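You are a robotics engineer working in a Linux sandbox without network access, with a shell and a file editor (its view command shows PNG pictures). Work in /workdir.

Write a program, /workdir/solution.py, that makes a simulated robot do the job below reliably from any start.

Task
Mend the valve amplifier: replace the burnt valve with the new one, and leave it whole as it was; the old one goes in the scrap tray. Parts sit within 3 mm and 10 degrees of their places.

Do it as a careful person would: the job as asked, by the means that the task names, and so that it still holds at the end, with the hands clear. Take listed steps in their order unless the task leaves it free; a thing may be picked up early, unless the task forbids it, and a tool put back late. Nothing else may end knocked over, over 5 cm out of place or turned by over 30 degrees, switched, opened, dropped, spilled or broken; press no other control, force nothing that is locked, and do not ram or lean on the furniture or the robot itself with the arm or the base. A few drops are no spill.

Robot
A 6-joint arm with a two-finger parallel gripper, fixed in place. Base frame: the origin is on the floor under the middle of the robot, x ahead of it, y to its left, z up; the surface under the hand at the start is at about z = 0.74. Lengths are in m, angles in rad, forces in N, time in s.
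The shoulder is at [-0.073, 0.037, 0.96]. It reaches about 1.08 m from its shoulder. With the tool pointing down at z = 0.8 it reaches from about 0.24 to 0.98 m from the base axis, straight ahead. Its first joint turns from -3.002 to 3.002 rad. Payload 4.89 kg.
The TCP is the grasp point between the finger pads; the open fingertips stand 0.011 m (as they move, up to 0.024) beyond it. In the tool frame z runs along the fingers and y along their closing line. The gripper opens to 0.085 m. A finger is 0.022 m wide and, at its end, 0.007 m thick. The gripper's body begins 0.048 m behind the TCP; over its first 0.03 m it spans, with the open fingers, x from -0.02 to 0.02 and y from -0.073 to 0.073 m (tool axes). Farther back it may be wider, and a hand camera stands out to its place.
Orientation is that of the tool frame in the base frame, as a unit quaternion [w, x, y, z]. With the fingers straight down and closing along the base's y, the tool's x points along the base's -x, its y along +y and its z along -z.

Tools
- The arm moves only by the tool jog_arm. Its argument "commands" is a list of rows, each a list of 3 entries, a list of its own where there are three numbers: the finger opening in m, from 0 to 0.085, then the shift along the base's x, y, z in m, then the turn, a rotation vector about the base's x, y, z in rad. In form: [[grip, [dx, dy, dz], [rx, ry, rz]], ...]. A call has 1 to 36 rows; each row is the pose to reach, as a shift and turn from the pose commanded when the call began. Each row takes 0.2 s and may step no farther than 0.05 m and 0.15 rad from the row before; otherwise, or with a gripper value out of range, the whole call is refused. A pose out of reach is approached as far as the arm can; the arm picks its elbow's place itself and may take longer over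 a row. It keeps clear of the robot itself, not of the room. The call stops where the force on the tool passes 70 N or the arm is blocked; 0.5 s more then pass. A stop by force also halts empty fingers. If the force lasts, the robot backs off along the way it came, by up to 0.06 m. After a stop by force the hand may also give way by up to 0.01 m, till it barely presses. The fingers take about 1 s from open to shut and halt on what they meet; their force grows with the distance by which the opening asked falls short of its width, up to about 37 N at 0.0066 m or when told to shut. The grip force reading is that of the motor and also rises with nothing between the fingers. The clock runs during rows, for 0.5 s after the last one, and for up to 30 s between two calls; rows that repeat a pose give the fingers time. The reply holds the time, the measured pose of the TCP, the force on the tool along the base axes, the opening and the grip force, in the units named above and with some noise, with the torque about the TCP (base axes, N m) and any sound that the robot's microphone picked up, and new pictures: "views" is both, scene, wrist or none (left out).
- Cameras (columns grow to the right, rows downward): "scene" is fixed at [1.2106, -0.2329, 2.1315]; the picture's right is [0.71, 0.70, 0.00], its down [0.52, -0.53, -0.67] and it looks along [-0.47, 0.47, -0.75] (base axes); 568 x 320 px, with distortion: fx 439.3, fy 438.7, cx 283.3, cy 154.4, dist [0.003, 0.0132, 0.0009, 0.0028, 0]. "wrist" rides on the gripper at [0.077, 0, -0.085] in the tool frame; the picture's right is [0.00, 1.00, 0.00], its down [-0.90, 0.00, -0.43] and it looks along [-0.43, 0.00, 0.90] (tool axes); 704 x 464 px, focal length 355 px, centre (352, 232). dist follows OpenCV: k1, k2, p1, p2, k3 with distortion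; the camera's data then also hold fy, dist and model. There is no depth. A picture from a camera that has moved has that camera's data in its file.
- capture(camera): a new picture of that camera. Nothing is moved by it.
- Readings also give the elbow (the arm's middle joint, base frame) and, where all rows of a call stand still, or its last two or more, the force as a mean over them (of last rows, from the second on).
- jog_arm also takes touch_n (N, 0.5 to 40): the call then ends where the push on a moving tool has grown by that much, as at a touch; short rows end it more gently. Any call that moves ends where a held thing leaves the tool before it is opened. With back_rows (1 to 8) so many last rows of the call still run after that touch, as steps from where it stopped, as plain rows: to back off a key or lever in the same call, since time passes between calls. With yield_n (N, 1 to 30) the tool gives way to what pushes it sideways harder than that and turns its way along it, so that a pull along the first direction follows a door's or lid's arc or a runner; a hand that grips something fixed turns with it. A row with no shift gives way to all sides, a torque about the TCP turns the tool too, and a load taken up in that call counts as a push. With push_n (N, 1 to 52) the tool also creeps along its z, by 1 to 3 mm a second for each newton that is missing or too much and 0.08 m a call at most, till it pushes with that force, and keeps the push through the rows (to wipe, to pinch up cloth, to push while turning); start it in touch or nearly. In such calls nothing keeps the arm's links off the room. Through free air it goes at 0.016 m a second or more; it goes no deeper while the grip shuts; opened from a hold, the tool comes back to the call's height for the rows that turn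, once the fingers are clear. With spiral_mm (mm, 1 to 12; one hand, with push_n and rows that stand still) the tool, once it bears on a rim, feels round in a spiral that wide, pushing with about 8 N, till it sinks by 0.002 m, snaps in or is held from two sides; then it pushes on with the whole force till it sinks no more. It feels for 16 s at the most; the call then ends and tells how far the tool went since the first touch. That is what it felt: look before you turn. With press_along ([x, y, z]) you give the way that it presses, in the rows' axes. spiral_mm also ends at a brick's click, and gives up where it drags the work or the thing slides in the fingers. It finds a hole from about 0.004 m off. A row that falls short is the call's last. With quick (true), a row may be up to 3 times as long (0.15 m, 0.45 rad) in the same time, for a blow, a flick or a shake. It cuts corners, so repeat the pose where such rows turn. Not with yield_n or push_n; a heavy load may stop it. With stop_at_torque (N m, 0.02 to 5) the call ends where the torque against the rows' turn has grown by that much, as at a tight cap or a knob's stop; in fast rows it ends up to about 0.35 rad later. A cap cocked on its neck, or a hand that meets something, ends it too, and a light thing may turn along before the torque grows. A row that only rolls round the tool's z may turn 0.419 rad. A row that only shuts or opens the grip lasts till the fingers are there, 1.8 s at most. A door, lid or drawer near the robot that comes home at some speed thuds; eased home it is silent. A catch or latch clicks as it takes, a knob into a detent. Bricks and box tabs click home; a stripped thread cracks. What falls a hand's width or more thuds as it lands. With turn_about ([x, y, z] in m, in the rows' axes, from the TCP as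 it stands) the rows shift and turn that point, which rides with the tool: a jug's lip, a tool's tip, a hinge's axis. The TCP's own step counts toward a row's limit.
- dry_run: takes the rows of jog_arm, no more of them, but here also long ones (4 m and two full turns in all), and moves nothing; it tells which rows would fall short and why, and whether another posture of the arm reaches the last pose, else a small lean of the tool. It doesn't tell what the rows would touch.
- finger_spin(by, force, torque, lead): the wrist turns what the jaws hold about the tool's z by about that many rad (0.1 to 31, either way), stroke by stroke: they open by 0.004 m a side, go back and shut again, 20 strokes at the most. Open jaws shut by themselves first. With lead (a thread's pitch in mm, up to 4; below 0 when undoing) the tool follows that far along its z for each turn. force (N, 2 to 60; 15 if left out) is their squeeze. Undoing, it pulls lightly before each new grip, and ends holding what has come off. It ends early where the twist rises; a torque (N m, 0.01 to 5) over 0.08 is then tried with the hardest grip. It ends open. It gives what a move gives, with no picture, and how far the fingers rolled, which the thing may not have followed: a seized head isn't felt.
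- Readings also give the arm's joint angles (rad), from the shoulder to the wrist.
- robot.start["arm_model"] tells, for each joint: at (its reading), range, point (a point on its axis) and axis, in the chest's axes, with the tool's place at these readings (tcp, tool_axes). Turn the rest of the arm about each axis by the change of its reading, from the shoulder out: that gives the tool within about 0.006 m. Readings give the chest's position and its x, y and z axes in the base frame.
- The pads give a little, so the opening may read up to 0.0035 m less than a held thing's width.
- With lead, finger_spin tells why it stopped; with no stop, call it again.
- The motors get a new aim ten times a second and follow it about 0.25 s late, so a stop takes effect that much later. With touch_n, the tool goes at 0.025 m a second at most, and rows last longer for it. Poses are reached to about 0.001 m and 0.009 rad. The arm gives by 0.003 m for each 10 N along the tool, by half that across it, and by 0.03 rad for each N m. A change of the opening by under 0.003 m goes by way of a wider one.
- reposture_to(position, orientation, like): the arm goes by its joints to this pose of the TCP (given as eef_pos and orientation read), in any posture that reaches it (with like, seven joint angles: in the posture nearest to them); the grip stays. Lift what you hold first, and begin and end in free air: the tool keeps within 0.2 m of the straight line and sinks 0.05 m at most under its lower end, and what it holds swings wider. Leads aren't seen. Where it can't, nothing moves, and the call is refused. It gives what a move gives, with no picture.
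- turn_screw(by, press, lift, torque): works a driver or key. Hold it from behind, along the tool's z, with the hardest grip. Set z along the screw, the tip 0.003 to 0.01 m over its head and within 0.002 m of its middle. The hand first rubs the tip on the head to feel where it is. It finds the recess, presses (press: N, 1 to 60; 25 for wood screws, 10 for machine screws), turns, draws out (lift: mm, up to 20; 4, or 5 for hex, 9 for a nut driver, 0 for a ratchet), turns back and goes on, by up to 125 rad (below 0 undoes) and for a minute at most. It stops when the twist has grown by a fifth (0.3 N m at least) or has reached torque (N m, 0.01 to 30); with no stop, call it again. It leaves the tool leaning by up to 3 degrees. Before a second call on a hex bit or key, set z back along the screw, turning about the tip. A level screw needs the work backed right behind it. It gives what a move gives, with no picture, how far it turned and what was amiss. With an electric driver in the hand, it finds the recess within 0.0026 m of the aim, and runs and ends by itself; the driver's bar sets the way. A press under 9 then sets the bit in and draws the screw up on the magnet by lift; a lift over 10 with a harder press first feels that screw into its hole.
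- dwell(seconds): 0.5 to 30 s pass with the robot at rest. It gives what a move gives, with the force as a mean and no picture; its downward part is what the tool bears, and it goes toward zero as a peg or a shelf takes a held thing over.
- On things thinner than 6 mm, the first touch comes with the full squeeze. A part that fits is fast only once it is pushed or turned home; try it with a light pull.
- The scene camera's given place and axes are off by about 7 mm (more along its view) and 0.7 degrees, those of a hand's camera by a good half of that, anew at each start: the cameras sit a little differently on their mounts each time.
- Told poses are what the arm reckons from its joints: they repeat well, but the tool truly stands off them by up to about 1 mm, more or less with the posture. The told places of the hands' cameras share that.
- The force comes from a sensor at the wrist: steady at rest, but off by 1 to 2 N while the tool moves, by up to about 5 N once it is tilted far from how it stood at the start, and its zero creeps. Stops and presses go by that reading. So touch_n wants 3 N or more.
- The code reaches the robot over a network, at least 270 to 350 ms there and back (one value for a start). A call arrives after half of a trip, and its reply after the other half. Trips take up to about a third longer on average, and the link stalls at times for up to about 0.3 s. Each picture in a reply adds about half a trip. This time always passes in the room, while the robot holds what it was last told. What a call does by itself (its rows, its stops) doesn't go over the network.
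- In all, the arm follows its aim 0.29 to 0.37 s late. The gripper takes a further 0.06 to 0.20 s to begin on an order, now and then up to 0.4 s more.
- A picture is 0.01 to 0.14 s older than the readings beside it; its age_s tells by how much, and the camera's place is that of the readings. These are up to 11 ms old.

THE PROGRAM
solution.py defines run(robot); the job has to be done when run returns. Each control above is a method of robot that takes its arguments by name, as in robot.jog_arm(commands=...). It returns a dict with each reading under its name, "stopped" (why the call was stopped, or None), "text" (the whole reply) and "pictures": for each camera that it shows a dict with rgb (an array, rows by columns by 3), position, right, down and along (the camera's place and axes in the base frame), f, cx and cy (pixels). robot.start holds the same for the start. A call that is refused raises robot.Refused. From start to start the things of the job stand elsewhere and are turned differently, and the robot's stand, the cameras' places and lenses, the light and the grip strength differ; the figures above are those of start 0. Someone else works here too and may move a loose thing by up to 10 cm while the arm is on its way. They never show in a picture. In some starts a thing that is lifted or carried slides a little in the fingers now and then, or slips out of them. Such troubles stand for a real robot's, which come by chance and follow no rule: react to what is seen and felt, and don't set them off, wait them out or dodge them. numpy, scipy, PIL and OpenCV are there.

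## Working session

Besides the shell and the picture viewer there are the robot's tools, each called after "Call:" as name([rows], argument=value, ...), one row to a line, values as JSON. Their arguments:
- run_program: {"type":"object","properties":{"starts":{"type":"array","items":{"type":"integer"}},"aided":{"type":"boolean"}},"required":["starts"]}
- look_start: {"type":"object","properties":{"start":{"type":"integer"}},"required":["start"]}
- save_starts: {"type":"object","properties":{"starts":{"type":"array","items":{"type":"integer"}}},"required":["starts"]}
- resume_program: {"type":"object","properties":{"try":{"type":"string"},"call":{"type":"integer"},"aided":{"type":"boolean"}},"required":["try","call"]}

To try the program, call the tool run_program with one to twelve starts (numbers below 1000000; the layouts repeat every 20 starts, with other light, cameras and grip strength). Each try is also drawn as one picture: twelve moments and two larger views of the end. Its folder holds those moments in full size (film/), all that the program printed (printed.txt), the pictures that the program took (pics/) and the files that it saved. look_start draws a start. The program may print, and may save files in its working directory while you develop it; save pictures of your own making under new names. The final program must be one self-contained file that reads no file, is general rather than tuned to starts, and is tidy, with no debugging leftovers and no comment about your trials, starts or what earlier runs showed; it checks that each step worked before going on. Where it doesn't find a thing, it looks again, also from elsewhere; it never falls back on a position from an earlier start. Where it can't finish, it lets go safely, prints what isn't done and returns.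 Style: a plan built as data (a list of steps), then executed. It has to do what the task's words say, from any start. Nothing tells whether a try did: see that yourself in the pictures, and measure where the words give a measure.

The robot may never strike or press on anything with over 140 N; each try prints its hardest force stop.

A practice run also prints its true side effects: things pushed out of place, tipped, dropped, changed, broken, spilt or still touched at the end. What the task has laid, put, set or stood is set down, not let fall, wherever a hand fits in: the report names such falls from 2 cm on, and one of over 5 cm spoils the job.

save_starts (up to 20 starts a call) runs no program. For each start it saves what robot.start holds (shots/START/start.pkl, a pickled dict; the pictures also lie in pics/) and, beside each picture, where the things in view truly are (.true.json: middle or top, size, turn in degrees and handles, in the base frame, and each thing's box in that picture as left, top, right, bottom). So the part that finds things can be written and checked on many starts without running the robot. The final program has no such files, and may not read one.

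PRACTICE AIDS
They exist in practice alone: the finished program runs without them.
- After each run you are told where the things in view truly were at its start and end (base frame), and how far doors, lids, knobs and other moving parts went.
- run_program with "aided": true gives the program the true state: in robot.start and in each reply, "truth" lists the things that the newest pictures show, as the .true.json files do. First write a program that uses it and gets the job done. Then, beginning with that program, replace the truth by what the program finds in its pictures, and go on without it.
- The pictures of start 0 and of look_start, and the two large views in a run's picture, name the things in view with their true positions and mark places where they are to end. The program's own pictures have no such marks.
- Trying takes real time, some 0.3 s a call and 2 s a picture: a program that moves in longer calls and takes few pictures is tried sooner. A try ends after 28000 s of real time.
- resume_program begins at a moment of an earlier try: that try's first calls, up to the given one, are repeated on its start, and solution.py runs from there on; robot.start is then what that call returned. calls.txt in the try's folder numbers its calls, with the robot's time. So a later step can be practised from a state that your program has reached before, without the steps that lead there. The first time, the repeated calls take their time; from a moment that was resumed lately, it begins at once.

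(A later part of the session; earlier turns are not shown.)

```bash
cd /workdir; cat src/50_arm.py src/60_job.py
```

```text
# --------------------------------------------------------------------- arm

BRISK, GENTLE, SLOW, CREEP = 0.04, 0.02, 0.004, 0.001   # longest shift in a row
UPPER_ARM, FOREARM = 0.425, 0.392
EASY_REACH = 0.6


class Arm:
    """The robot's controls in terms of hand poses."""

    def __init__(self, robot):
        self.robot = robot
        self.reply = robot.start
        self.shoulder = np.add(robot.start["chest position"], robot.start["arm_model"]["point"][0])
        self.aim = self.pose
        self.opening = WIDE
        self.holding = False
        self.mounting = np.eye(4)
        self.heard = ""

    @property
    def pose(self):
        w, *xyz = self.reply["orientation"]
        return shift(*self.reply["eef_pos"]) @ turn(Rotation.from_quat([*xyz, w]).as_rotvec())

    @property
    def width(self):
        return self.reply["gripper_width"]

    def azimuth(self, hand):
        """The angle of the first joint."""
        wrist = placed(hand, Z * -WRIST) - self.shoulder
        return heading(wrist) - np.arcsin(min(1.0, 0.134 / norm(wrist[:2])))

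    def wrist_balls(self, hand):
        """Balls that fill the wrist and the forearm's end; None if the pose is out of reach."""
        azimuth = self.azimuth(hand)
        across = turn(Z * azimuth)[:3, 1]
        link = np.cross(across, hand[:3, 2])
        last = placed(hand, Z * -WRIST)
        middle = last + 0.1 * link / norm(link)
        first = middle - 0.127 * across
        span = first - self.shoulder
        if (norm(link) < 0.3 or link @ hand[:3, 0] < np.cos(2.97) * norm(link)
                or not 0.2 < norm(span) < UPPER_ARM + FOREARM - 0.005):
            return None
        bend = np.arccos((UPPER_ARM ** 2 + span @ span - FOREARM ** 2) / (2 * UPPER_ARM * norm(span)))
        lean = np.arcsin(span[2] / norm(span)) + bend - QUARTER
        if lean > min(0.25, 0.85 - 0.45 * abs(azimuth)):    # the upper arm would meet the robot's body
            return None
        centres = np.vstack([np.linspace(last, middle, 3), np.linspace(middle, first, 4),
                             np.linspace(first, first - 0.3 * span, 4)])
        return np.column_stack([centres, np.full(len(centres), 0.06)])

    def polar(self, hand):
        """A pose as bearing and distance from the shoulder, height, and angles within the last joint's range."""
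        (look, pitch, roll), azimuth, out = hand_angles(hand), self.azimuth(hand), hand[:2, 3] - self.shoulder[:2]
        return np.array([heading(out), norm(out), hand[2, 3], azimuth + wrap(look - azimuth), pitch, roll])

    def from_polar(self, bearing, distance, height, *angles):
        return hand_pose(placed(shift(*self.shoulder[:2], height) @ turn(Z * bearing), distance * X), *angles)

    def eased(self, hand, share, height):
        """The pose raised to this height and moved by this share towards an easy posture."""
        state = self.polar(hand)
        state[[1, 4]] += share * ((EASY_REACH, 0) - state[[1, 4]])
        state[2] = max(state[2], height)
        return self.from_polar(*state)

    def between(self, start, goal, step):
        """Poses along a move that curves round the robot; a fast one begins and ends softly."""
        first, last = self.polar(start), self.polar(goal)
        way = last - first
        count = max(norm(way[:3] * (max(first[1], last[1]), 1, 1)) / step, np.abs(way[3:]).sum() / 0.12)
        if step > SLOW:
            shares = np.sin(np.linspace(0, QUARTER, int(count * QUARTER) + 2)[1:]) ** 2
        else:
            shares = np.linspace(0, 1, int(count) + 2)[1:]
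        return [self.from_polar(*state) for state in first + shares[:, None] * way]

    def follow(self, poses, **options):
        """Go through the poses; tells whether a stop that the options ask for ended the move."""
        for first in range(0, len(poses), 24):
            stretch = poses[first:first + 24]
            rows = [[self.opening, (pose - self.aim)[:3, 3].tolist(), untwist(pose @ inv(self.aim))[3:].tolist()]
                    for pose in stretch]
            self.reply = self.robot.jog_arm(commands=rows, **options)
            self.heard += str(self.reply.get("heard", ""))
            stopped, short = self.reply["stopped"], "out of reach" in self.reply["text"]
            if "on the row's line" in self.reply["text"]:
                self.aim = shift(z=(self.pose - self.aim)[2, 3]) @ self.aim
            else:
                self.aim = self.pose if stopped or short or apart(self.pose, stretch[-1]) > 0.0025 else stretch[-1]
            if self.holding and (self.width < EMPTY or "left the tool" in self.reply["text"]):
                self.holding = self.width > EMPTY
                raise Setback("the part slipped out of the fingers")
            if short and apart(self.pose, stretch[-1]) > 0.003:
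                raise Setback("the arm fell short of its aim")
            if stopped and not options:
                raise Setback(stopped)
            if stopped:
                return True
        return False

    def glide(self, goal, step):
        if np.abs(untwist(inv(self.aim) @ goal)).max() > 0.0002:
            self.follow(self.between(self.aim, goal, step))

    def rise(self, height):
        self.glide(shift(z=height) @ self.aim, SLOW)

    def sink(self, depth, step, force):
        """Go straight down; tells whether a touch with this force ended the move."""
        return self.follow(self.between(self.aim, shift(z=-depth) @ self.aim, step), touch_n=force)

    def feel_in(self):
        """Press down lightly and feel round in a small spiral till the held part sinks."""
        self.follow([self.aim] * 3, push_n=8, spiral_mm=5, press_along=[0, 0, -1])

    def set_fingers(self, opening):
        if opening != self.opening:
            self.opening, self.holding = opening, False
            self.follow([self.aim])
            self.holding = opening == 0 and self.width > EMPTY

    def look(self):
        return View(self.robot.capture(camera="wrist")["pictures"]["wrist"], self.width, self.mounting)


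# --------------------------------------------------------------- the bench

OVERVIEW = hand_pose((0, -0.08, 0.38), QUARTER, -0.2)      # hand poses in the amplifier's frame
FRONT_VIEW = hand_pose((0, -0.05, 0.21), QUARTER, 0.15)
SIDE_VIEWS = [hand_pose((0.05 * side, -0.03, 0.28), QUARTER + 1.27 * side) for side in (-1, 1)]
STANCES = [(0, 0, 0), (0.15, 0.08, 0.4), (-0.15, 0.05, -0.4)]   # shifts and turns of a survey's views
MARGIN = 0.012                  # kept from everything on the way
HOVER = 0.05


@dataclass(eq=False)
class Thing:
    name: str
    solid: list
    outline: Callable = None
    marks: tuple = ()
    pose: np.ndarray = None
    seat: np.ndarray = None     # its place in the amplifier's frame
    fitted: bool = False

    @property
    def round(self):
        return self.solid is VALVE_SOLID

    @property
    def girth(self):
        """The height of its axis when it lies on its side."""
        return VALVE_RADIUS if self.round else CAGE[1]

    def width(self, grasp):
        """How wide it is where this grasp pinches it."""
        if not self.round:
            return 2 * KNOB_RADIUS
        return 2 * (VALVE_RADIUS if (grasp @ PINCH)[2, 3] < VALVE_MIDDLE else GLASS_RADIUS)

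    def balls(self):
        return np.array([(*point, rounding) for low, high, rounding in self.solid for point in product(
            *(np.linspace(a, b, int(np.ceil((b - a) / 0.02)) + 1) for a, b in zip(low, high)))])


def gap(balls, solid, pose):
    """The least distance between the balls and a solid; below zero where they overlap."""
    local = placed(inv(pose), balls[:, :3])
    least = np.inf
    for low, high, rounding in solid:
        beyond = np.maximum(low - local, local - high)
        distance = norm(np.maximum(beyond, 0), axis=1) + np.minimum(beyond.max(1), 0)
        least = min(least, (distance - balls[:, 3]).min() - rounding)
    return least


class Job:
    """What is known of the bench, and the ways of moving and looking about on it."""

    def __init__(self, robot):
        self.arm = Arm(robot)
        self.amplifier = Thing("amplifier", AMPLIFIER_SOLID, caged_amplifier_outline)
        self.cage = Thing("cage", CAGE_SOLID, cage_outline, (CREAM_KNOB,), seat=shift(z=DECK), fitted=True)
        self.valves = [Thing("valve", VALVE_SOLID, seat=shift(x, 0, SOCKET_TOP - SPIGOT), fitted=True)
                       for x in SOCKETS]
        self.burnt = Thing("burnt valve", VALVE_SOLID, burnt_valve_outline, (PALE_DOME, BROWN_GLASS), fitted=True)
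        self.new = Thing("new valve", VALVE_SOLID, valve_outline, (BLACK_BASE,))
        self.tray = Thing("scrap tray", TRAY_SOLID, tray_outline)
        self.stand = Thing("stand", STAND_SOLID, stand_outline)
        self.leaflet = Thing("leaflet", LEAFLET_SOLID)
        self.fixtures = [Thing("bench", BENCH_SOLID, pose=shift(z=BENCH)),
                         Thing("robot", ROBOT_SOLID, pose=shift(*self.arm.shoulder))]
        self.map = None
        self.brown = np.inf         # the warmth from which a valve counts as burnt
        self.held = None
        self.grasp = None           # the hand in the held part's frame
        self.failures = []          # hand poses at which something went wrong
        self.vain_surveys = 0

    @property
    def things(self):
        return [self.amplifier, self.cage, *self.valves, self.burnt, self.new,
                self.tray, self.stand, self.leaflet, *self.fixtures]

    def place_amplifier(self, pose):
        self.amplifier.pose = pose
        for part in self.things:
            if part.fitted and part.seat is not None:
                part.pose = pose @ part.seat

    def gaps(self, hand, opening, ignore=None, load=None):
        """Distances of the arm, and of the balls `load`, from all obstacles; -1 if out of reach."""
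        wrist = self.arm.wrist_balls(hand)
        if wrist is None:
            return np.array([-1.0])
        own = hand_balls(round(opening, 3))
        balls = np.vstack([wrist, moved(hand, own if load is None else np.vstack([own, load]))])
        return np.array([gap(balls, thing.solid, thing.pose) for thing in self.things
                         if thing.pose is not None and thing is not ignore])

    def clear(self, poses):
        load = moved(inv(self.grasp), self.held.balls()) if self.held else None
        return all(self.gaps(pose, self.arm.width, self.held, load).min() > MARGIN for pose in poses)

    def lifted_clear(self, hand):
        for share, height in product((0, 0.1, 0.3), np.arange(0, 0.3, 0.01)):
            pose = self.arm.eased(hand, share, hand[2, 3] + height)
            if self.clear([pose]):
                return pose
        raise Setback("the hand cannot get clear")

    def low_run(self, start, goal):
        """How far a load gets from `start` towards `goal` on the level, stopping well short of what is in its way."""
        way = self.arm.between(start, shift(z=(start - goal)[2, 3]) @ goal, SLOW)
        free = list(takewhile(lambda pose: self.clear([pose]), way))
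        if len(free) < len(way):
            free = [pose for pose in free if apart(pose, free[-1]) > 0.04]
        return free[-1] if free else start

    def travel(self, goal):
        """Up, across at the lowest clear height, and down; if need be by way of easier postures.

        A load stays low for as much of the way as it can, so that it would not fall far.
        """
        arm = self.arm
        first, last = self.lifted_clear(arm.aim), self.lifted_clear(goal)
        ends = [first, last]
        if self.held:
            lower = int(last[2, 3] < first[2, 3])
            ends[lower] = self.low_run(ends[lower], ends[1 - lower])
        for share, height in product((0, 0.5, 1), np.arange(min(end[2, 3] for end in ends), BENCH + 0.6, 0.01)):
            corners = [arm.eased(end, share, height) for end in ends]
            route = [ends[0], *corners, ends[1]]
            if all(self.clear(arm.between(a, b, GENTLE)) for a, b in zip(route, route[1:])):
                for corner in [first, *route, last] if share or self.held else corners:
                    arm.glide(corner, GENTLE if self.held else BRISK)
                arm.glide(goal, GENTLE)
                return
        raise Setback("the arm has no clear way")

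    def look_from(self, hand):
        """A picture from the nearest pose that is clear and within reach."""
        inward = (self.arm.shoulder - hand[:3, 3]) * (1, 1, 0)
        for up, back, swing in sorted(product(np.arange(0, 0.2, 0.02), np.arange(-0.2, 0.3, 0.02), (0, 0.3, -0.3)),
                                      key=lambda change: np.abs(change) @ (1, 1, 0.1)):
            pose = shift(*(up * Z + back * inward / norm(inward))) @ hand @ turn(Z * swing)
            if self.clear([pose]):
                self.travel(pose)
                return self.arm.look()
        raise Setback("the camera cannot get to a viewpoint")

    def close_up(self, point, side):
        """A slanted picture of a point, from this angle round it."""
        look = heading(point - self.arm.shoulder) + side
        return self.look_from(hand_pose(point, look, 0.25) @ shift(-0.01, 0, -0.17))

    def footing(self, views, part, balls):
        """How far these balls of a loose part are from everything else; infinite off the bench or out of sight."""
        middle = balls[:, :3].mean(0)
        if not self.map.holds(middle) or sum(view.shows(middle) for view in views) < 2:
            return np.inf
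        return min(gap(balls, thing.solid, thing.pose) for thing in self.things
                   if thing.pose is not None and thing not in (part, self.held))

    def mistaken(self, views, part, pose):
        """Whether the views show the colour of the other kind of valve at this pose."""
        warmths = [warmth(view, pose) for view in views if view.shows(placed(pose, Z * VALVE_MIDDLE))]
        return part.round and bool(warmths) and (np.mean(warmths) > self.brown) != (part is self.burnt)

    def examine(self, part, guess):
        """Look at a loose part from two sides; tells whether it is there."""
        views = [self.close_up(placed(guess, Z * VALVE_MIDDLE), side) for side in (-0.6, 0.9)]
        (flat, on_floor), (askew, loose) = (refine(views, part.outline, guess, freedom, (12, 8, 6, 4, 3, 2, 2))
                                            for freedom in (resting(guess), LOOSE))
        pose = askew if loose > on_floor + 0.12 else flat
        if max(on_floor, loose) < 0.45 or self.mistaken(views, part, pose):
            return False
        part.pose = pose
        return True

    def confirm(self, thing, view, least=0.35):
        """Bring a thing's pose up to date from a picture of where it was."""
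        freedom = STEADY if thing is self.amplifier else resting(thing.pose)
        pose = best(ranked([refine([view], thing.outline, thing.pose, freedom, (*wide, 5, 3, 2, 2))
                            for wide in ((), (14, 9))]), least)
        if pose is None:
            raise Setback(f"the {thing.name} is no longer where it was")
        if thing is self.amplifier:
            self.place_amplifier(pose)
        thing.pose = pose


def find_amplifier(job):
    """Search the bench, beginning where the scene camera shows the tray."""
    shoulder = job.arm.shoulder
    hint = reddest_place(job.arm.robot.start["pictures"]["scene"])
    ring = [shoulder + placed(turn(Z * angle), 0.62 * X) for angle in np.arange(-2.1, 2.2, 0.3)]
    for place in [hint] + sorted(ring, key=lambda point: norm(point - hint)):
        guess = find_caged_amplifier(job.look_from(hand_pose((*place[:2], BENCH + 0.42), heading(place - shoulder), -0.1)))
        pose = None if guess is None else find_caged_amplifier(job.look_from(guess @ OVERVIEW))
        if pose is not None:
            job.place_amplifier(pose)
            job.leaflet.pose = pose @ shift(y=0.125) @ LEAFLET_LEAN
            return
    raise Setback("the amplifier is not in sight")


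def calibrate_camera(job):
    """Fit the wrist camera's mounting to pictures of the amplifier from four sides."""
    guess = job.amplifier.pose
    views = [job.look_from(guess @ stance) for stance in (OVERVIEW, SIDE_VIEWS[0], FRONT_VIEW, SIDE_VIEWS[1])]
    pose, support = refine(views, caged_amplifier_outline, guess, (0.01, 0.01, 0.001, 0, 0, 0.05),
                           (14, 10, 7, 5, 3, 2, 2), calibrate=True)
    if support < 0.6:
        job.arm.mounting[:] = np.eye(4)
        raise Setback("the pictures of the amplifier do not agree")
    job.place_amplifier(pose)


def survey(job):
    """Find everything anew; after a survey that missed something, from another stance.

    A valve in the hand hides the middle of the picture, so then only the large things are sought.
    """
    x, y, yaw = STANCES[job.vain_surveys % len(STANCES)]
    job.vain_surveys += 1
    pose = job.amplifier.pose
    job.arm.set_fingers(0 if job.held else WIDE)
    views = [job.look_from(pose @ shift(x, y) @ turn(Z * yaw) @ OVERVIEW)]
    side = np.sign(placed(inv(pose), (job.map or BenchMap(views, pose)).middle)[0])
    views += [job.look_from(pose @ shift(x + side * way, y) @ turn(Z * yaw) @ OVERVIEW) for way in (0.22, 0.46)]

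    outlines = caged_amplifier_outline, open_amplifier_outline
    if all(refine(views, outline, pose, STEADY, (3, 2))[1] < 0.6 for outline in outlines):
        pose = best(ranked([fit for outline in outlines for fit in find_nearby(views, outline, pose, 0.003)]), 0.7)
        if pose is not None:
            job.place_amplifier(levelled(pose))
    leaflet = best(find_nearby(views, leaflet_outline, job.amplifier.pose @ shift(y=0.2) @ LEAFLET_LEAN, 0.008), 0.3)
    job.leaflet.pose = job.leaflet.pose if leaflet is None else leaflet
    job.stand.pose, job.tray.pose = find_stand(views), find_tray(views)
    if job.tray.pose is None:
        raise Setback("the scrap tray is not in sight")
    if not job.held:
        job.map = BenchMap(views, job.amplifier.pose)
        for part in (job.cage, job.burnt, job.new):
            if not part.fitted:
                seek(job, part, views)
    job.vain_surveys = 0


def sightings(job, part, views):
    """Poses at which the views seem to show a loose part, the likeliest first."""
    footing = partial(job.footing, views, part)
    near = job.amplifier.pose if part.pose is None else part.pose
    fits = ranked(find_on_level(views, part, footing))
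    yield from (pose for pose, support in fits if support > 0.45)
    fits = ranked(fits + find_anywhere(views, part, footing, near))
    yield from (pose for pose, support in fits if support > 0.36 and abs(footing(moved(pose, part.balls()))) < SLACK)


def seek(job, part, views):
    """Find a loose part in the views, or round its last place, and make sure of it from close by."""
    last, tried = part.pose, []
    if last is not None:
        pose, support = refine(views, part.outline, last, resting(last), (3, 2, 2))
        if support > 0.5 and apart(pose, last) < 0.004:
            return
        over = shift(*(last - job.amplifier.pose)[:2, 3]) @ job.amplifier.pose
        views = views + [job.look_from(over @ shift(x, 0, -0.08) @ OVERVIEW) for x in (-0.08, 0.08)]
    for guess in chain(sightings(job, part, views), [] if last is None else [last]):
        if job.mistaken(views, part, guess) or any(apart(guess, other) < 0.006 for other in tried):
            continue
        turned_round = part is job.cage and guess[:3, 0] @ last[:3, 0] < 0
        if job.examine(part, guess @ turn(Z * np.pi * turned_round)):
            return
        tried.append(guess)
    raise Setback(f"the {part.name} is not in sight")
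```

```bash
cd /workdir; cat src/70_handle.py src/80_steps.py
```

```text
# ---------------------------------------------------------- handling parts

def bench_spots(job, half_length, half_width):
    """A few free places on the bench that the arm reaches from above, well apart, the best first."""
    chosen = []
    for spot in job.map.spots(half_length, half_width, job.amplifier.pose):
        reach = norm((spot[:3, 3] - job.arm.shoulder)[:2])
        if len(chosen) < 3 and 0.42 < reach < 0.8 and all(apart(spot, other) > 0.03 for other in chosen):
            chosen.append(spot)
    if not chosen:
        raise Setback("the bench has no free place")
    return chosen


def cage_spots(job):
    spots = bench_spots(job, 0.107, 0.03)
    return [spot @ turn(Z * half) for half in (0, np.pi) for spot in spots]


def laid(place):
    """The pose of a valve that lies with its middle over this place and its dome towards y."""
    return place @ shift(z=0.015) @ VALVE_ON_SIDE @ shift(z=-VALVE_MIDDLE)


def all_round(poses):
    return [pose @ turn(Z * yaw) for pose in poses for yaw in sorted(wrap(around(16)), key=abs)]


def rolled(pose):
    """A lying part's poses, turned about its axis till y points down or nearly so."""
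    return [pose @ turn(Z * (heading(pose[2]) + QUARTER + lean)) for lean in (0, 0.1, -0.1, 0.2, -0.2, 0.3, -0.3)]


def crowding(job, part, hand, opening=READY):
    """How hard it is for the hand to come down to this pose and shut there; infinite where it cannot."""
    if hand[2, 2] > -0.15:
        return np.inf
    total = sum(norm((hand - failed)[:2, 3]) < 0.015 and norm((hand - failed)[:3, :3]) < 0.15
                for failed in job.failures)
    for height, width in ((0, 0.72 * opening), (0, opening), (0.02, opening), (HOVER, opening)):
        gaps = job.gaps(shift(z=height) @ hand, width, part)
        if gaps.min() < 0.0005:
            return np.inf
        total += np.exp(-gaps / 0.008).sum()
    return total


def easiest(job, part, poses, grasp):
    """The cost and the pose of the part that suits the grasp best; earlier ones are preferred."""
    return min(((crowding(job, part, pose @ grasp) + 0.1 * rank / len(poses), pose)
                for rank, pose in enumerate(poses)), key=lambda option: option[0])


def choose_grasp(job, part, poses, grips, targets):
    """One of the part's equivalent poses and a grasp that fits there and at a target, or None."""
    options = []
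    for rank, grasp in enumerate(grips):
        here, pose = easiest(job, part, poses, grasp)
        there = easiest(job, part, targets, grasp)[0] if here < np.inf else np.inf
        if there < np.inf:
            options.append((here + there + 0.3 * rank / len(grips), pose, grasp))
    return min(options, key=lambda option: option[0])[1:] if options else None


def pick(job, part, choice):
    """Come down round the part, looking again on the way, shut the fingers on it and lift it."""
    if choice is None:
        raise Setback(f"the hand has no room to take the {part.name}")
    arm = job.arm
    part.pose, grasp = choice
    arm.set_fingers(READY)
    job.travel(shift(z=HOVER) @ part.pose @ grasp)
    job.confirm(part, arm.look())
    arm.glide(shift(z=HOVER) @ part.pose @ grasp, SLOW)
    if arm.sink(HOVER, SLOW, 4):
        raise Setback(f"the hand met something on its way to the {part.name}")
    job.confirm(part, arm.look())
    arm.glide(part.pose @ grasp, SLOW)
    arm.set_fingers(0)
    if abs(arm.width - part.width(grasp)) > 0.002:
        raise Setback(f"the fingers did not get the {part.name}")
    job.held, job.grasp, part.fitted = part, inv(part.pose) @ arm.pose, False
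    job.amplifier.outline = caged_amplifier_outline if job.cage.fitted else open_amplifier_outline
    arm.rise(0.025)


def regauge(job, view):
    """Measure how the held part sits in the fingers by now; tells whether the view showed it."""
    part = job.held
    fits = [refine([view], part.outline, view.hand @ inv(job.grasp), HELD)]
    if best(fits, 0.65) is None:
        swing, twists = (0.4, [0]) if part.round else (1.2, np.linspace(-0.16, 0.16, 9))
        swung = [view.hand @ PINCH @ turn(Y * angle) @ inv(job.grasp @ PINCH) @ turn(Z * spin)
                 for angle in np.arange(-swing, swing, 0.03) for spin in twists]
        fits += search([view], part.outline, swung, 0.018, 0.0012, HELD, 20, view.hand[:3, ::2].T)
    pose = best(ranked(fits), 0.45)
    if pose is not None:
        job.grasp = inv(pose) @ view.hand
    return pose is not None


def offset(job, target):
    """Where the foot of the held part is, seen from the target."""
    return (job.arm.pose @ inv(job.grasp) - target)[:3, 3]


def approach(job, target, height):
    """Line the held part up with the target below it and come down to this height over it."""
    arm, goal = job.arm, target @ job.grasp
    arm.glide(shift(z=(arm.aim - goal)[2, 3]) @ goal, SLOW)
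    if arm.sink(offset(job, target)[2] - height, SLOW, 4):
        raise Setback(f"something is in the way of the {job.held.name}")


def insert(job, target):
    """Lower the held part into its hole or on to its pins; if it meets a rim, feel for them."""
    arm = job.arm
    approach(job, target, 0.02)
    arm.glide(shift(*(0.017 * Z - offset(job, target))) @ arm.aim, SLOW)
    arm.heard = ""
    arm.sink(0.023, CREEP, 5)
    if "snap" not in arm.heard and offset(job, target)[2] > 0.0025:
        arm.feel_in()
    if "snap" not in arm.heard and offset(job, target)[2] > 0.004:
        raise Setback(f"the {job.held.name} does not go in")


def let_go(job, pose):
    job.held.pose, job.held = pose, None
    job.arm.set_fingers(READY)
    job.arm.rise(HOVER)


def put(job, targets, base=None):
    """Set the held part down at the easiest target; one on a `base` follows that as it is seen."""
    cost, target = easiest(job, job.held, targets, job.grasp)
    if cost == np.inf:
        raise Setback(f"the hand has no room to put the {job.held.name} down")
    job.travel(shift(z=0.06 if base else 0.03) @ target @ job.grasp)
    view = job.arm.look()
    doubt = 0.008 if regauge(job, view) else 0.025
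    if base:
        on_base = inv(base.pose) @ target
        job.confirm(base, view)
        target = base.pose @ on_base
    if base is job.stand:
        insert(job, target)
    else:
        approach(job, target, doubt)
        if not job.arm.sink(2 * doubt, CREEP, 3):
            raise Setback(f"nothing bears the {job.held.name}")
    let_go(job, target)


def roll_clear(job, valve):
    """With shut fingers, roll a lying valve a little away from what it lies against."""
    over = placed(valve.pose, Z * 0.055) + Z * (GLASS_RADIUS + fingertip(0))
    strokes = []
    for side, lead, half in product((1, -1), (0, 0.003), (0, np.pi)):
        way = side * np.cross(Z, valve.pose[:3, 2])
        ends = [hand_pose(over + way * gone, heading(way) + half) for gone in (lead, 0.021 - lead)]
        strokes.append((ends, -lead * 300 - sum(crowding(job, valve, end, 0) for end in ends)))
    ends = best(ranked(strokes), -100)
    if ends is not None:
        job.arm.set_fingers(0)
        job.travel(shift(z=0.02) @ ends[0])
        if job.arm.sink(0.026, CREEP, 4):
            job.arm.rise(-0.001)
            job.arm.glide(ends[1] @ inv(ends[0]) @ job.arm.aim, SLOW)
        job.arm.rise(HOVER)


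def make_room(job, valve, trouble):
    """Bring a valve that the hand cannot deal with into the open; the step then begins anew."""
    if tilt(valve.pose) > 1.2:
        roll_clear(job, valve)
    else:
        spots = all_round(bench_spots(job, 0.05, 0.05))
        pick(job, valve, choose_grasp(job, valve, all_round([valve.pose]), TOP_GRIPS + SLANTED_GRIPS, spots))
        put(job, spots)
    raise Setback(trouble)


def pick_valve(job, valve, poses, grips, targets):
    choice = choose_grasp(job, valve, poses, grips, targets)
    if choice is None:
        make_room(job, valve, f"the hand had no room to take the {valve.name}")
    pick(job, valve, choice)


def press_home(job, sight, gauge):
    """Line the held part up with its seat, by pictures from the height `sight` and from close by, and snap it in."""
    arm, part = job.arm, job.held
    job.travel(shift(z=sight) @ job.amplifier.pose @ part.seat @ job.grasp)
    for close in (False, True):
        if close:
            approach(job, job.amplifier.pose @ part.seat, 0.028)
        view = arm.look()
        if not gauge(job, view):
            raise Setback(f"the {part.name} has shifted in the fingers")
        job.confirm(job.amplifier, view, 0.2 if close else 0.35)
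    insert(job, job.amplifier.pose @ part.seat)
    arm.sink(0.008, CREEP, 12)
    if "snap" not in arm.heard:
        raise Setback(f"the {part.name} has not snapped in")
    let_go(job, job.amplifier.pose @ part.seat)


# ------------------------------------------------------------------- steps

def stand_new_valve_up(job):
    """A lying valve goes into the stand; out of a tight corner it is first laid in the open."""
    valve = job.new
    for _ in range(4):
        if not job.held and tilt(valve.pose) < 0.2:
            return
        spots = all_round(bench_spots(job, 0.05, 0.05))
        ways = [(SLANTED_GRIPS, spots, None), (CROSS_GRIPS, [laid(spot) for spot in spots], None)]
        if job.stand.pose is not None:
            ways.insert(0, (SLANTED_GRIPS, all_round([job.stand.pose @ shift(z=STAND[2] - SPIGOT)]), job.stand))
        for grips, targets, base in ways:
            choice = None if job.held else choose_grasp(job, valve, rolled(valve.pose), grips, targets)
            if choice:
                pick(job, valve, choice)
            if job.held and easiest(job, valve, targets, job.grasp)[0] < np.inf:
                put(job, targets, base)
                break
        else:
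            lay_valve_down(job)
            make_room(job, valve, "the hand had no room to stand the new valve up")
        if not job.examine(valve, valve.pose):
            raise Setback("the new valve has not stayed where it was put")
    raise Setback("the new valve does not stay upright")


def right_cage(job):
    """A cage that lies or leans is lifted by its knob, left to swing, and stood on the bench."""
    cage = job.cage
    if tilt(cage.pose) < 0.12:
        return
    spots = cage_spots(job)
    x, y, height = placed(cage.pose, Z * CAGE[2] / 2)
    if height < BENCH + cage.girth + 0.002:
        spots.insert(0, shift(x, y, BENCH) @ turn(Z * heading(cage.pose[:3, 0])))
    grips = KNOB_GRIPS + [inv(cage.pose) @ rolled(cage.pose)[0] @ grasp for grasp in SLANTED_KNOB_GRIPS]
    pick(job, cage, choose_grasp(job, cage, [cage.pose], grips, spots))
    job.arm.rise(KNOB * np.sin(tilt(cage.pose)))
    regauge(job, job.arm.look())
    put(job, spots)
    if not job.examine(cage, cage.pose) or tilt(cage.pose) > 0.12:
        raise Setback("the cage does not stand")


def take_cage_off(job):
    """The cage is to stand on the bench, well away from the amplifier."""
    cage = job.cage
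    if apart(cage.pose, job.amplifier.pose) < 0.25 or apart(cage.pose, job.new.pose) < 0.14:
        pick(job, cage, choose_grasp(job, cage, [cage.pose], KNOB_GRIPS, cage_spots(job)))
        park_cage(job)
        job.confirm(cage, job.arm.look())


def tell_burnt_valve(job):
    view = job.look_from(job.amplifier.pose @ FRONT_VIEW)
    warmths = [warmth(view, valve.pose) for valve in job.valves]
    if max(warmths) < np.median(warmths) + 10:
        raise Setback("no valve looks burnt")
    job.brown = (max(warmths) + np.median(warmths)) / 2
    job.burnt.seat = job.new.seat = job.valves.pop(np.argmax(warmths)).seat
    job.place_amplifier(job.amplifier.pose)


def lies_in_tray(job, valve):
    ends = placed(inv(job.tray.pose) @ valve.pose, [Z * COLLAR, Z * DOME])
    return (np.abs(ends) < TRAY).all()


def scrap_burnt_valve(job):
    valve = job.burnt
    places = [laid(job.tray.pose @ turn(Z * (side * QUARTER + slew)) @ shift(y=-0.012, z=TRAY_FLOOR))
              for slew in (0, 0.25, -0.25) for side in (1, -1)]
    if not job.held:
        if lies_in_tray(job, valve):
            return
        if tilt(valve.pose) < 0.8:
            pick_valve(job, valve, all_round([valve.pose]), SLANTED_GRIPS, places)
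        else:
            pick_valve(job, valve, rolled(valve.pose), CROSS_GRIPS + SLANTED_GRIPS, places)
    put(job, places, job.tray)


def check_scrap(job):
    views = [job.close_up(job.tray.pose[:3, 3] + Z * TRAY[2], side) for side in (-0.6, 0.9)]
    seek(job, job.burnt, views)
    if not lies_in_tray(job, job.burnt):
        raise Setback("the burnt valve is not in the scrap tray")


def read_stripe(view, valve):
    """The valve's pose with its stripe towards -y, or None where the view does not show it."""
    turned = find_stripe(view, valve)
    return None if turned is None else refine([view], striped_valve_outline, turned, HELD, (4, 3, 2))[0]


def regauge_by_stripe(job, view):
    striped = read_stripe(view, view.hand @ inv(job.grasp)) if regauge(job, view) else None
    if striped is not None:
        job.grasp = inv(striped) @ view.hand
    return striped is not None


def fit_new_valve(job):
    """The valve is taken from above with its stripe towards the camera."""
    valve = job.new
    for side in (0.9, -0.65, -2.2, 2.45, -3.0, 1.7, 0.1, -1.45):
        view = job.close_up(placed(valve.pose, Z * COLLAR), side)
        striped = read_stripe(view, valve.pose)
        if striped is not None:
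            break
        job.confirm(valve, view)
    else:
        make_room(job, valve, "the new valve's stripe was not in sight")
    valve.pose = levelled(valve.pose @ turn(Z * untwist(inv(valve.pose) @ striped)[5]))
    pick_valve(job, valve, [valve.pose], TOP_GRIPS, [job.amplifier.pose @ valve.seat])
    press_home(job, HOVER, regauge_by_stripe)


def put_cage_back(job):
    cage = job.cage
    pick(job, cage, choose_grasp(job, cage, [cage.pose], KNOB_GRIPS, [job.amplifier.pose @ cage.seat]))
    press_home(job, 0.1, regauge)


def check_seated(job, part, outline):
    """Measure the part against its place on the amplifier."""
    view = job.look_from(job.amplifier.pose @ shift(part.seat[0, 3]) @ FRONT_VIEW)
    job.confirm(job.amplifier, view)
    home = job.amplifier.pose @ part.seat
    pose, support = refine([view], outline, home, (0.003, 0.0005, 0.003, 0.005, 0.02, 0.2), (8, 5, 3, 2, 2))
    off = untwist(inv(home) @ pose)
    print(f"The {part.name} sits {1000 * norm(off[:3]):.1f} mm and {np.degrees(norm(off[3:])):.1f} degrees off.")
    if support < 0.45 or norm(off[:3]) > 0.003 or norm(off[3:]) > np.radians(6):
        raise Setback(f"the {part.name} does not sit right")
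    part.pose, part.fitted = home, True


def check_new_valve(job):
    check_seated(job, job.new, striped_valve_outline)


def check_cage(job):
    check_seated(job, job.cage, cage_outline)


def withdraw(job):
    job.look_from(job.amplifier.pose @ shift(y=-0.1) @ OVERVIEW)


def back_off(job):
    """After a setback: note what was lost and get the hand free."""
    arm = job.arm
    if job.held and not arm.holding:
        job.held.pose, job.held = arm.pose @ inv(job.grasp), None
    else:
        job.failures.append(arm.pose)
    if not job.held:
        arm.set_fingers(max(READY, arm.opening))
    arm.glide(job.lifted_clear(arm.aim), SLOW)


def park_cage(job):
    """In the hand the cage hides most of the bench."""
    if job.held is job.cage:
        put(job, cage_spots(job))


def lay_valve_down(job):
    if job.held:
        spots = all_round(bench_spots(job, 0.05, 0.05))
        put(job, [laid(spot) for spot in spots] + spots)


# -------------------------------------------------------------------- plan

@dataclass
class Step:
    goal: str
    actions: tuple                                      # the last ones check the outcome
    recovery: tuple = (back_off, park_cage, survey)     # run before each further attempt
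    attempts: int = 10


PLAN = [
    Step("find the amplifier", (find_amplifier, calibrate_camera), (back_off,), 3),
    Step("find the new valve and the scrap tray", (survey,), (back_off,)),
    Step("stand the new valve ready", (stand_new_valve_up,)),
    Step("take the cage off", (right_cage, take_cage_off)),
    Step("tell which valve is burnt", (tell_burnt_valve,)),
    Step("lay the burnt valve in the scrap tray", (scrap_burnt_valve, check_scrap)),
    Step("press the new valve home, stripe to the arrow", (stand_new_valve_up, fit_new_valve, check_new_valve)),
    Step("put the cage back", (right_cage, put_cage_back, check_cage)),
    Step("take the hand away", (withdraw,), (back_off,)),
]
GIVE_UP = Step("let go safely", (back_off, park_cage, lay_valve_down), (), 3)


def carry_out(job, step):
    for attempt in range(step.attempts):
        try:
            for action in (step.recovery if attempt else ()) + step.actions:
                action(job)
            return True
        except (Setback, job.arm.robot.Refused) as setback:
            print(f"Setback ({step.goal}): {setback}.")
    return False


def run(robot):
    job = Job(robot)
    for number, step in enumerate(PLAN):
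        if not carry_out(job, step):
            carry_out(job, GIVE_UP)
            print("Not done: " + "; ".join(left.goal for left in PLAN[number:]) + ".")
            return
    print("Done.")
```

```bash
cd /workdir; cat dev/trace.py dev/lib.py dev/mk.sh dev/sum.sh dev/log.sh dev/drop2.py dev/drop.py dev/ed.py; cat /tmp/ev4.py
```

```text
# ---- development tracing (never part of the final file)
import warnings; warnings.simplefilter('ignore')
import pickle as _pk, time as _tm, traceback as _tb
np.set_printoptions(precision=4,suppress=True,linewidth=200)
_S=dict(n=0,calls=0,truth=None,job=None)
def _U(p): return None if p is None else (untwist(p)*[1000,1000,1000,57.3,57.3,57.3]).round(1).tolist()
def _H(p): return np.r_[p[:3,3]*1000,np.degrees(hand_angles(p))].round(1).tolist()
class _Robot:
    def __init__(s,r): s.r=r; s.start=r.start; s.Refused=r.Refused
    def jog_arm(s,**k):
        _S['calls']+=1
        r=s.r.jog_arm(**k); w,*q=r['orientation']; p=shift(*r['eef_pos'])@turn(Rotation.from_quat([*q,w]).as_rotvec())
        print('   jog',_S['calls'],'t',r['t'],len(k['commands']),k.get('touch_n',''),_H(p),'w',r['gripper_width'],r['grasp_force'],'F',r.get('mean force',r['force']),r.get('heard',''),(r['stopped'] or '')[:40])
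        return r
    def capture(s,**k):
        _S['calls']+=1
        r=s.r.capture(**k); j=_S['job']
        _pk.dump(dict(pic=r['pictures']['wrist'],read={k:v for k,v in j.arm.reply.items() if k!='pictures'},truth=r.get('truth'),mount=j.arm.mounting.copy(),poses={t.name:t.pose for t in j.things},grasp=j.grasp),open(f"v{_S['calls']:03d}.pkl",'wb'))
        t=r.get('truth'); o=''
        if t:
            t=[x for x in t if x['name'] in('valve','valve cage','burnt valve','scrap')][2:]; t=[f"{x['name']} {x.get('centre',x.get('top'))} {x['yaw']} {x.get('tilt')}" for x in t]
            o=' | '.join(x for x in t if x not in (_S['truth'] or ())); _S['truth']=t
        print('   pic',_S['calls'],o)
        return r
    def __getattr__(s,n):
        _S['calls']+=1
        return getattr(s.r,n)
def _wrapf(name):
    f=globals()[name]
    def g(*a,**k):
        t=_tm.process_time(); r=f(*a,**k); c=_tb.extract_stack()[-2].name
        if name=='refine':
            if c not in('search','find_caged_amplifier','find_anywhere') and _tb.extract_stack()[-3].name not in('search','find_caged_amplifier'): print('  fit',c,a[1].__name__[:-8],round(r[1],2),_U(r[0]),'d',_U(inv(a[2])@r[0]))
        elif name=='search': print('  search',a[1].__name__[:-8],len(a[2]),[(_U(p)[:3],round(float(s),2)) for p,s in r[:2]],round(_tm.process_time()-t,1))
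        elif name=='choose_grasp': print('  choose',a[1].name,r and (_H(r[0]@r[1]),_H(r[1])),round(_tm.process_time()-t,1))
        elif name=='carry_out': print('STEP',a[1].goal,r,'call',_S['calls'])
        return r
    globals()[name]=g
for _n in('refine','search','choose_grasp','carry_out'): _wrapf(_n)
_fo=Arm.follow
def _f2(s,poses,**o):
    try: return _fo(s,poses,**o)
    finally:
        if poses and not s.reply['stopped'] and apart(s.pose,poses[-1])>0.0013: print('   DEV',((s.pose-poses[-1])[:3,3]*1000).round(1))
Arm.follow=_f2
_init=Job.__init__
def _ji(s,r): _init(s,r); _S['job']=s
Job.__init__=_ji
def _snap(f):
    def g(job):
        r=job.arm.robot; job.arm.robot=None; m=job.map; job.map=None
        st=dict(things={k:[(t.pose,t.seat,t.fitted) for t in (v if isinstance(v,list) else [v])] for k,v in vars(job).items() if k in('amplifier','cage','valves','burnt','new','tray','stand','leaflet')},
            held=job.held and job.held.name,grasp=job.grasp,failures=job.failures,brown=job.brown,aim=job.arm.aim,opening=job.arm.opening,mount=job.arm.mounting,action=f.__name__,step=_S.get('step'),
            map=m and dict(middle=m.middle,rim=m.rim,room=m.room.astype('f2'),g0=m.grid[0,0]))
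        job.arm.robot=r; job.map=m
        if _S.get('snapped')!=_S['calls']: _pk.dump(st,open(f"s{_S['calls']:03d}.pkl",'wb'))
        _S['snapped']=_S['calls']
        print(' >',f.__name__,_S['calls'])
        return f(job)
    g.__name__=f.__name__
    return g
for _s in PLAN+[GIVE_UP]: _s.actions=tuple(map(_snap,_s.actions)); _s.recovery=tuple(map(_snap,_s.recovery))
_co=carry_out
def carry_out(job,step):
    _S['step']=step.goal
    return _co(job,step)
_run=run
def run(robot):
    try: _run(_Robot(robot))
    except Exception: print(_tb.format_exc()); raise
    finally: print(' '*3000)
import glob,pickle,sys,time
from PIL import Image
for _f in sorted(glob.glob('/workdir/src/*.py')): exec(compile(open(_f).read(),_f,'exec'))
np.set_printoptions(precision=4,suppress=True,linewidth=170)
def load(run,name,mounting,k=0):
    fs=sorted(glob.glob(f'/workdir/runs/{run}/*{name}.pkl'))
    if not fs: return None
    D=pickle.load(open(fs[k],'rb')); v=View(D['pic'],D['read']['gripper_width'],mounting); v.raw=D['pic']['rgb']; v.read=D['read']
    t=D['truth']; v.truth={x['name']:x for x in t}; vs=[x for x in t if x['name']=='valve']
    v.truth['new']=vs[2] if len(vs)>2 else None; v.amp=shift(*vs[1]['centre'][:2],0.74)
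    return v
def draw(v,items,box=None,sc=2,mask=False):
    im=v.raw.copy()
    if mask: im[~v.unblocked,2]=150
    im=cv2.resize(im,None,fx=sc,fy=sc,interpolation=cv2.INTER_CUBIC)
    for outline,pose in items:
        rows,px,n=v.trace(outline,pose)
        for p,r in zip(px,rows):
            if abs(p).max()<2000: cv2.circle(im,np.rint((p+.5)*sc-.5).astype(int).tolist(),1,{1:(255,0,0),-1:(0,255,0),0:(0,200,255)}[int(r[10])],-1)
    if box is not None:
        if np.isscalar(box):
            c=np.clip(np.median(px,0),box,(704-box,464-box)); box=(c[0]-box,c[1]-box,c[0]+box,c[1]+box)
        b=(np.array(box)*sc).astype(int); im=im[b[1]:b[3],b[0]:b[2]]
    return im
def sheet(ims,cols,f='/tmp/a.png'):
    w=max(i.shape[1] for i in ims);h=max(i.shape[0] for i in ims)
    M=Image.new('RGB',(w*cols,h*((len(ims)+cols-1)//cols)))
    for i,im in enumerate(ims): M.paste(Image.fromarray(im),(i%cols*w,i//cols*h))
    M.save(f)
RUNS=[r.split('/')[-1] for r in sorted(glob.glob('/workdir/runs/00[67]_*'))]
def lv(run,*ns):
    out=[]; m=None
    for n in ns:
        D=pickle.load(open(f'/workdir/runs/{run}/v{n:03d}.pkl','rb'))
        m=D['mount'] if m is None else m
        v=View(D['pic'],D['read']['gripper_width'],m); v.raw=D['pic']['rgb']; v.D=D; v.poses=D['poses']; out.append(v)
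    return out
def U(p): return None if p is None else (untwist(p)*[1000,1000,1000,57.3,57.3,57.3]).round(1).tolist()
def topdown(v,grid):
    px=v.project(grid).astype(np.float32)
    im=cv2.remap(v.raw,px,None,cv2.INTER_LINEAR); im[~v.shows(grid)]=0
    return im
class _R:
    def __init__(s,n): s.start=pickle.load(open(f'/workdir/shots/{n%20}/start.pkl','rb'))
def mkjob(v,n=0):
    job=Job(_R(n)); P=v.poses
    job.place_amplifier(P['amplifier'])
    for t in job.things:
        if t.name!='valve' and P.get(t.name) is not None: t.pose=P[t.name]
    return job
cd /workdir; cat src/*.py $@ > solution.py; python3 -c "import ast;ast.parse(open('/workdir/solution.py').read())" && python3 solution.py && wc -l solution.py
for d in /workdir/runs/$1_*; do echo "== $(basename $d) $(wc -l < $d/calls.txt)"; grep -v '^ \|True call' $d/printed.txt | cut -c1-170; done
# log.sh RUN FROM TO N
awk "/$2/{f=1} f" /workdir/runs/$1/printed.txt | awk "/$3/{print;exit} 1" | grep -v '^   jog.*w 0.08\|amplifier\|leaflet\|search stand\|search tray\|^  search [a-z_]* [0-9]\{1,3\} \|park_cage\|back_off\|seek cage\|pic [0-9]* $' | cut -c1-160 | head -${4:-50}


# ---- development only: lets the cage go over the amplifier, and misplaces one belief, to test the recovery
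_jog=_Robot.jog_arm
_D={}
def _jog2(s,**k):
    j=_S['job']
    if not _D:
        rng=np.random.default_rng(int(s.start['pictures']['wrist']['rgb'].sum())+SEED)
        a=rng.uniform(0,6.28); r=rng.uniform(0.02,0.1)
        _D.update(back=rng.random()<0.5,at=rng.uniform(0.002,0.2),done=False,mv=shift(r*np.cos(a),r*np.sin(a)),who=rng.choice(['burnt valve','new valve','none']))
        print('DROP plan',_D['back'],round(_D['at'],3),'MOVE',_D['who'],_U(_D['mv'])[:2])
    if j and j.held is j.cage and not _D['done'] and len(k)==1 and j.new.fitted==_D['back']:
        rows=k['commands']
        for i,r in enumerate(rows):
            d=norm((j.arm.aim[:3,3]+r[1]-j.amplifier.pose[:3,3])[:2])
            if (d<_D['at'])==_D['back']:
                _D['done']=True; print('DROP now',_S['calls']+1)
                k['commands']=rows[:i+1]+[[j.arm.width+0.004,r[1],r[2]]]*3+[[j.arm.width+0.004,(r[1]+Z*h).tolist(),r[2]] for h in (0.01,0.02,0.03)]+[[0,(r[1]+Z*0.03).tolist(),r[2]]]*6
                out=dict(_jog(s,**k)); out['stopped']=out['stopped'] or 'dropped'; return out
    return _jog(s,**k)
_Robot.jog_arm=_jog2
_pick=pick
def pick(job,part,choice):
    if part.name==_D['who']=='new valve' and choice:
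        _D['who']=None; choice=(_D['mv']@choice[0],choice[1])
    _pick(job,part,choice)
_put=put
def put(job,targets,base=None):
    if base and job.held.name==_D['who']:
        _D['who']=None; base.pose=_D['mv']@base.pose; targets=[_D['mv']@t for t in targets]
    _put(job,targets,base)


# ---- development only: lets a carried part go at a random moment, to test the recovery
_jog=_Robot.jog_arm
_D={}
def _jog2(s,**k):
    j=_S['job']
    if not _D:
        rng=np.random.default_rng(int(s.start['pictures']['wrist']['rgb'].sum())+SEED)
        _D.update(part=rng.choice(PARTS),at=rng.uniform(0.04,1.0),gone=0.0,done=False)
        _D['at']*={'cage':1.4,'burnt valve':0.16,'new valve':0.28}[_D['part']]
        print('DROP plan',_D['part'],round(_D['at'],2))
    if j and j.held and j.held.name==_D['part'] and not _D['done'] and len(k)==1:
        rows=k['commands']; prev=np.zeros(3)
        for i,r in enumerate(rows):
            _D['gone']+=norm(np.array(r[1])-prev); prev=np.array(r[1])
            if _D['gone']>_D['at']:
                _D['done']=True; print('DROP now',_S['calls']+1)
                k['commands']=rows[:i+1]+[[j.arm.width+0.004,r[1],r[2]]]*4+[[0,r[1],r[2]]]*6
                out=dict(_jog(s,**k)); out['stopped']=out['stopped'] or 'dropped'; return out
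    return _jog(s,**k)
_Robot.jog_arm=_jog2
def sub(f,a,b):
    s=open(f).read(); assert s.count(a)==1,(f,a,s.count(a)); open(f,'w').write(s.replace(a,b))
def cut(f,a,b,new):
    s=open(f).read(); i=s.index(a); j=s.index(b,i+1) if b else len(s); open(f,'w').write(s[:i]+new+s[j:])
exec(open('/workdir/dev/lib.py').read())
import re
from multiprocessing import Pool
def one(a):
    run,ns,name=a
    vs=lv(run,*ns); job=mkjob(vs[-1]); job.map=BenchMap(vs[:3],job.amplifier.pose); part=getattr(job,name)
    t=[x for x in vs[-1].D['truth'] if x['name']=={'new':'valve','burnt':'burnt valve','cage':'valve cage'}[name]][-1]
    ok=partial(job.footing,vs,part)
    if job.burnt.pose is not None: job.valves.pop(); job.brown=(warmth(vs[0],job.valves[1].pose))+12
    o=f'{run} {ns[0]} {name} {t["centre"]} {t["tilt"]} '
    for fn in (find_on_level,find_anywhere):
        t0=time.process_time(); fits=ranked(fn(vs,part,ok,*[part.pose] if fn is find_anywhere else [])); mid=Z*(0.058 if name=='cage' else 0.046)
        d=[(norm(placed(p,mid)-t['centre']),s) for p,s in fits if abs(ok(moved(p,part.balls())))<SLACK and not job.mistaken(vs,part,p)]
        T=max([(round(float(s),2),round(e*1000)) for e,s in d if e<0.012],default=None)
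        o+=f"| T {T} F {max([s for e,s in d if e>0.02],default=0):.2f} {time.process_time()-t0:.0f}s "
        if T and T[0]>0.45: break
    return o
J=[]
for run in sorted(sum([glob.glob('runs/'+a) for a in sys.argv[2:]],[])):
    txt=open(run+'/printed.txt').read(); done=set()
    for m in re.finditer(r'> survey',txt):
        seg=txt[m.end():]; seg=seg[:re.search('\n >|Setback|STEP',seg).start()]; ns=[int(x) for x in re.findall(r'pic (\d+)',seg)[:3]]
        for k in re.finditer(r'fit seek (\w+).*\n   jog',seg):
            name={'valve':'new','burnt_valve':'burnt','cage':'cage'}[k[1]]; ex=[int(x) for x in re.findall(r'pic (\d+)',seg[k.end():])[:2]]
            v,=lv(run[5:],ex[-1]); t=[x for x in v.D['truth'] if x['name']=={'new':'valve','burnt':'burnt valve','cage':'valve cage'}[name]]
            if not t or v.D['read']['gripper_width']<0.05: continue
            key=(name,tuple(t[-1]['centre']))
            if name in sys.argv[1] and key not in done: done.add(key); J.append((run[5:],ns+ex,name))
for r in Pool().imap(one,J): print(r,flush=True)
```

```bash
cd /workdir; export OMP_NUM_THREADS=1; sh dev/mk.sh; sh dev/sum.sh 024 | head -80; timeout 500 python3 /tmp/ev4.py cage '024_*'
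```

```text
1554 solution.py
== 024_start140 170
DROP plan True 0.082 MOVE none [-35.1, 30.2]
The new valve sits 0.1 mm and 0.3 degrees off.
DROP now 123
Setback (put the cage back): the part slipped out of the fingers.
The cage sits 0.3 mm and 0.2 degrees off.
Done.
== 024_start142 189
DROP plan False 0.102 MOVE new valve [-45.8, 75.1]
DROP now 34
Setback (take the cage off): the part slipped out of the fingers.
Setback (press the new valve home, stripe to the arrow): the new valve is no longer where it was.
The new valve sits 0.2 mm and 0.9 degrees off.
The cage sits 0.4 mm and 0.1 degrees off.
Done.
== 024_start143 225
DROP plan False 0.123 MOVE new valve [-73.6, 42.7]
Setback (take the cage off): the part slipped out of the fingers.
DROP now 65
Setback (take the cage off): the part slipped out of the fingers.
Setback (press the new valve home, stripe to the arrow): the new valve is no longer where it was.
The new valve sits 0.1 mm and 0.3 degrees off.
The cage sits 0.3 mm and 0.1 degrees off.
Done.
== 024_start145 219
DROP plan True 0.179 MOVE none [-10.4, -42.3]
The new valve sits 0.1 mm and 0.1 degrees off.
DROP now 119
Setback (put the cage back): the part slipped out of the fingers.
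Setback (put the cage back): the cage is not in sight.
Setback (put the cage back): the cage is not in sight.
The cage sits 0.2 mm and 0.1 degrees off.
Done.
== 024_start146 214
DROP plan True 0.048 MOVE burnt valve [2.7, 45.0]
Setback (lay the burnt valve in the scrap tray): the scrap tray is no longer where it was.
The new valve sits 0.2 mm and 0.2 degrees off.
DROP now 142
Setback (put the cage back): the part slipped out of the fingers.
The cage sits 0.3 mm and 0.2 degrees off.
Done.
== 024_start147 174
DROP plan False 0.105 MOVE none [-12.8, -17.6]
DROP now 35
Setback (take the cage off): the part slipped out of the fingers.
Setback (take the cage off): the cage is not in sight.
Setback (take the cage off): the cage is not in sight.
Setback (take the cage off): the cage is not in sight.
Setback (take the cage off): the cage is not in sight.
Setback (take the cage off): the cage is not in sight.
Setback (take the cage off): the cage is not in sight.
Setback (take the cage off): the cage is not in sight.
Setback (take the cage off): the cage is not in sight.
Setback (take the cage off): the cage is not in sight.
STEP take the cage off False call 174
Not done: take the cage off; tell which valve is burnt; lay the burnt valve in the scrap tray; press the new valve home, stripe to the arrow; put the cage back; take the 
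== 024_start148 279
DROP plan True 0.162 MOVE new valve [23.8, 14.3]
Setback (press the new valve home, stripe to the arrow): the new valve is no longer where it was.
The new valve sits 0.1 mm and 0.2 degrees off.
DROP now 150
Setback (put the cage back): the part slipped out of the fingers.
Setback (put the cage back): the cage is not in sight.
Setback (put the cage back): the cage is not in sight.
Setback (put the cage back): the cage is not in sight.
Setback (put the cage back): the cage is not in sight.
Setback (put the cage back): the cage is not in sight.
Setback (put the cage back): the cage is not in sight.
Setback (put the cage back): the cage is not in sight.
Setback (put the cage back): the cage is not in sight.
Setback (put the cage back): the cage is not in sight.
STEP put the cage back False call 279
Not done: put the cage back; take the hand away.
== 024_start153 187
DROP plan False 0.176 MOVE none [47.3, -26.8]
DROP now 34
Setback (take the cage off): the part slipped out of the fingers.
Setback (take the cage off): the cage is not in sight.
Setback (take the cage off): the cage is not in sight.
Setback (take the cage off): the cage is not in sight.
024_start140 128 cage [0.465, 0.57, 0.854] 0 | T (0.67, 2) F 0.26 68s 
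024_start142 39 cage [0.063, 0.606, 0.769] 92 | T (0.68, 2) F 0.35 57s 
024_start143 38 cage [0.58, 0.57, 0.854] 0 | T (0.73, 2) F 0.24 61s 
024_start143 70 cage [0.452, 0.564, 0.854] 6 | T (0.5, 5) F 0.26 60s 
024_start145 124 cage [0.435, 0.579, 0.832] 21 | T None F 0.33 68s | T None F 0.32 87s 
024_start146 147 cage [0.429, 0.547, 0.886] 38 | T None F 0.31 66s | T (0.56, 4) F 0.37 94s 
024_start147 40 cage [0.362, -0.013, 0.028] 90 | T None F 0.33 63s | T None F 0.32 79s 
024_start148 155 cage [0.363, 0.486, 0.796] 113 | T None F 0.26 67s | T None F 0.35 92s 
```

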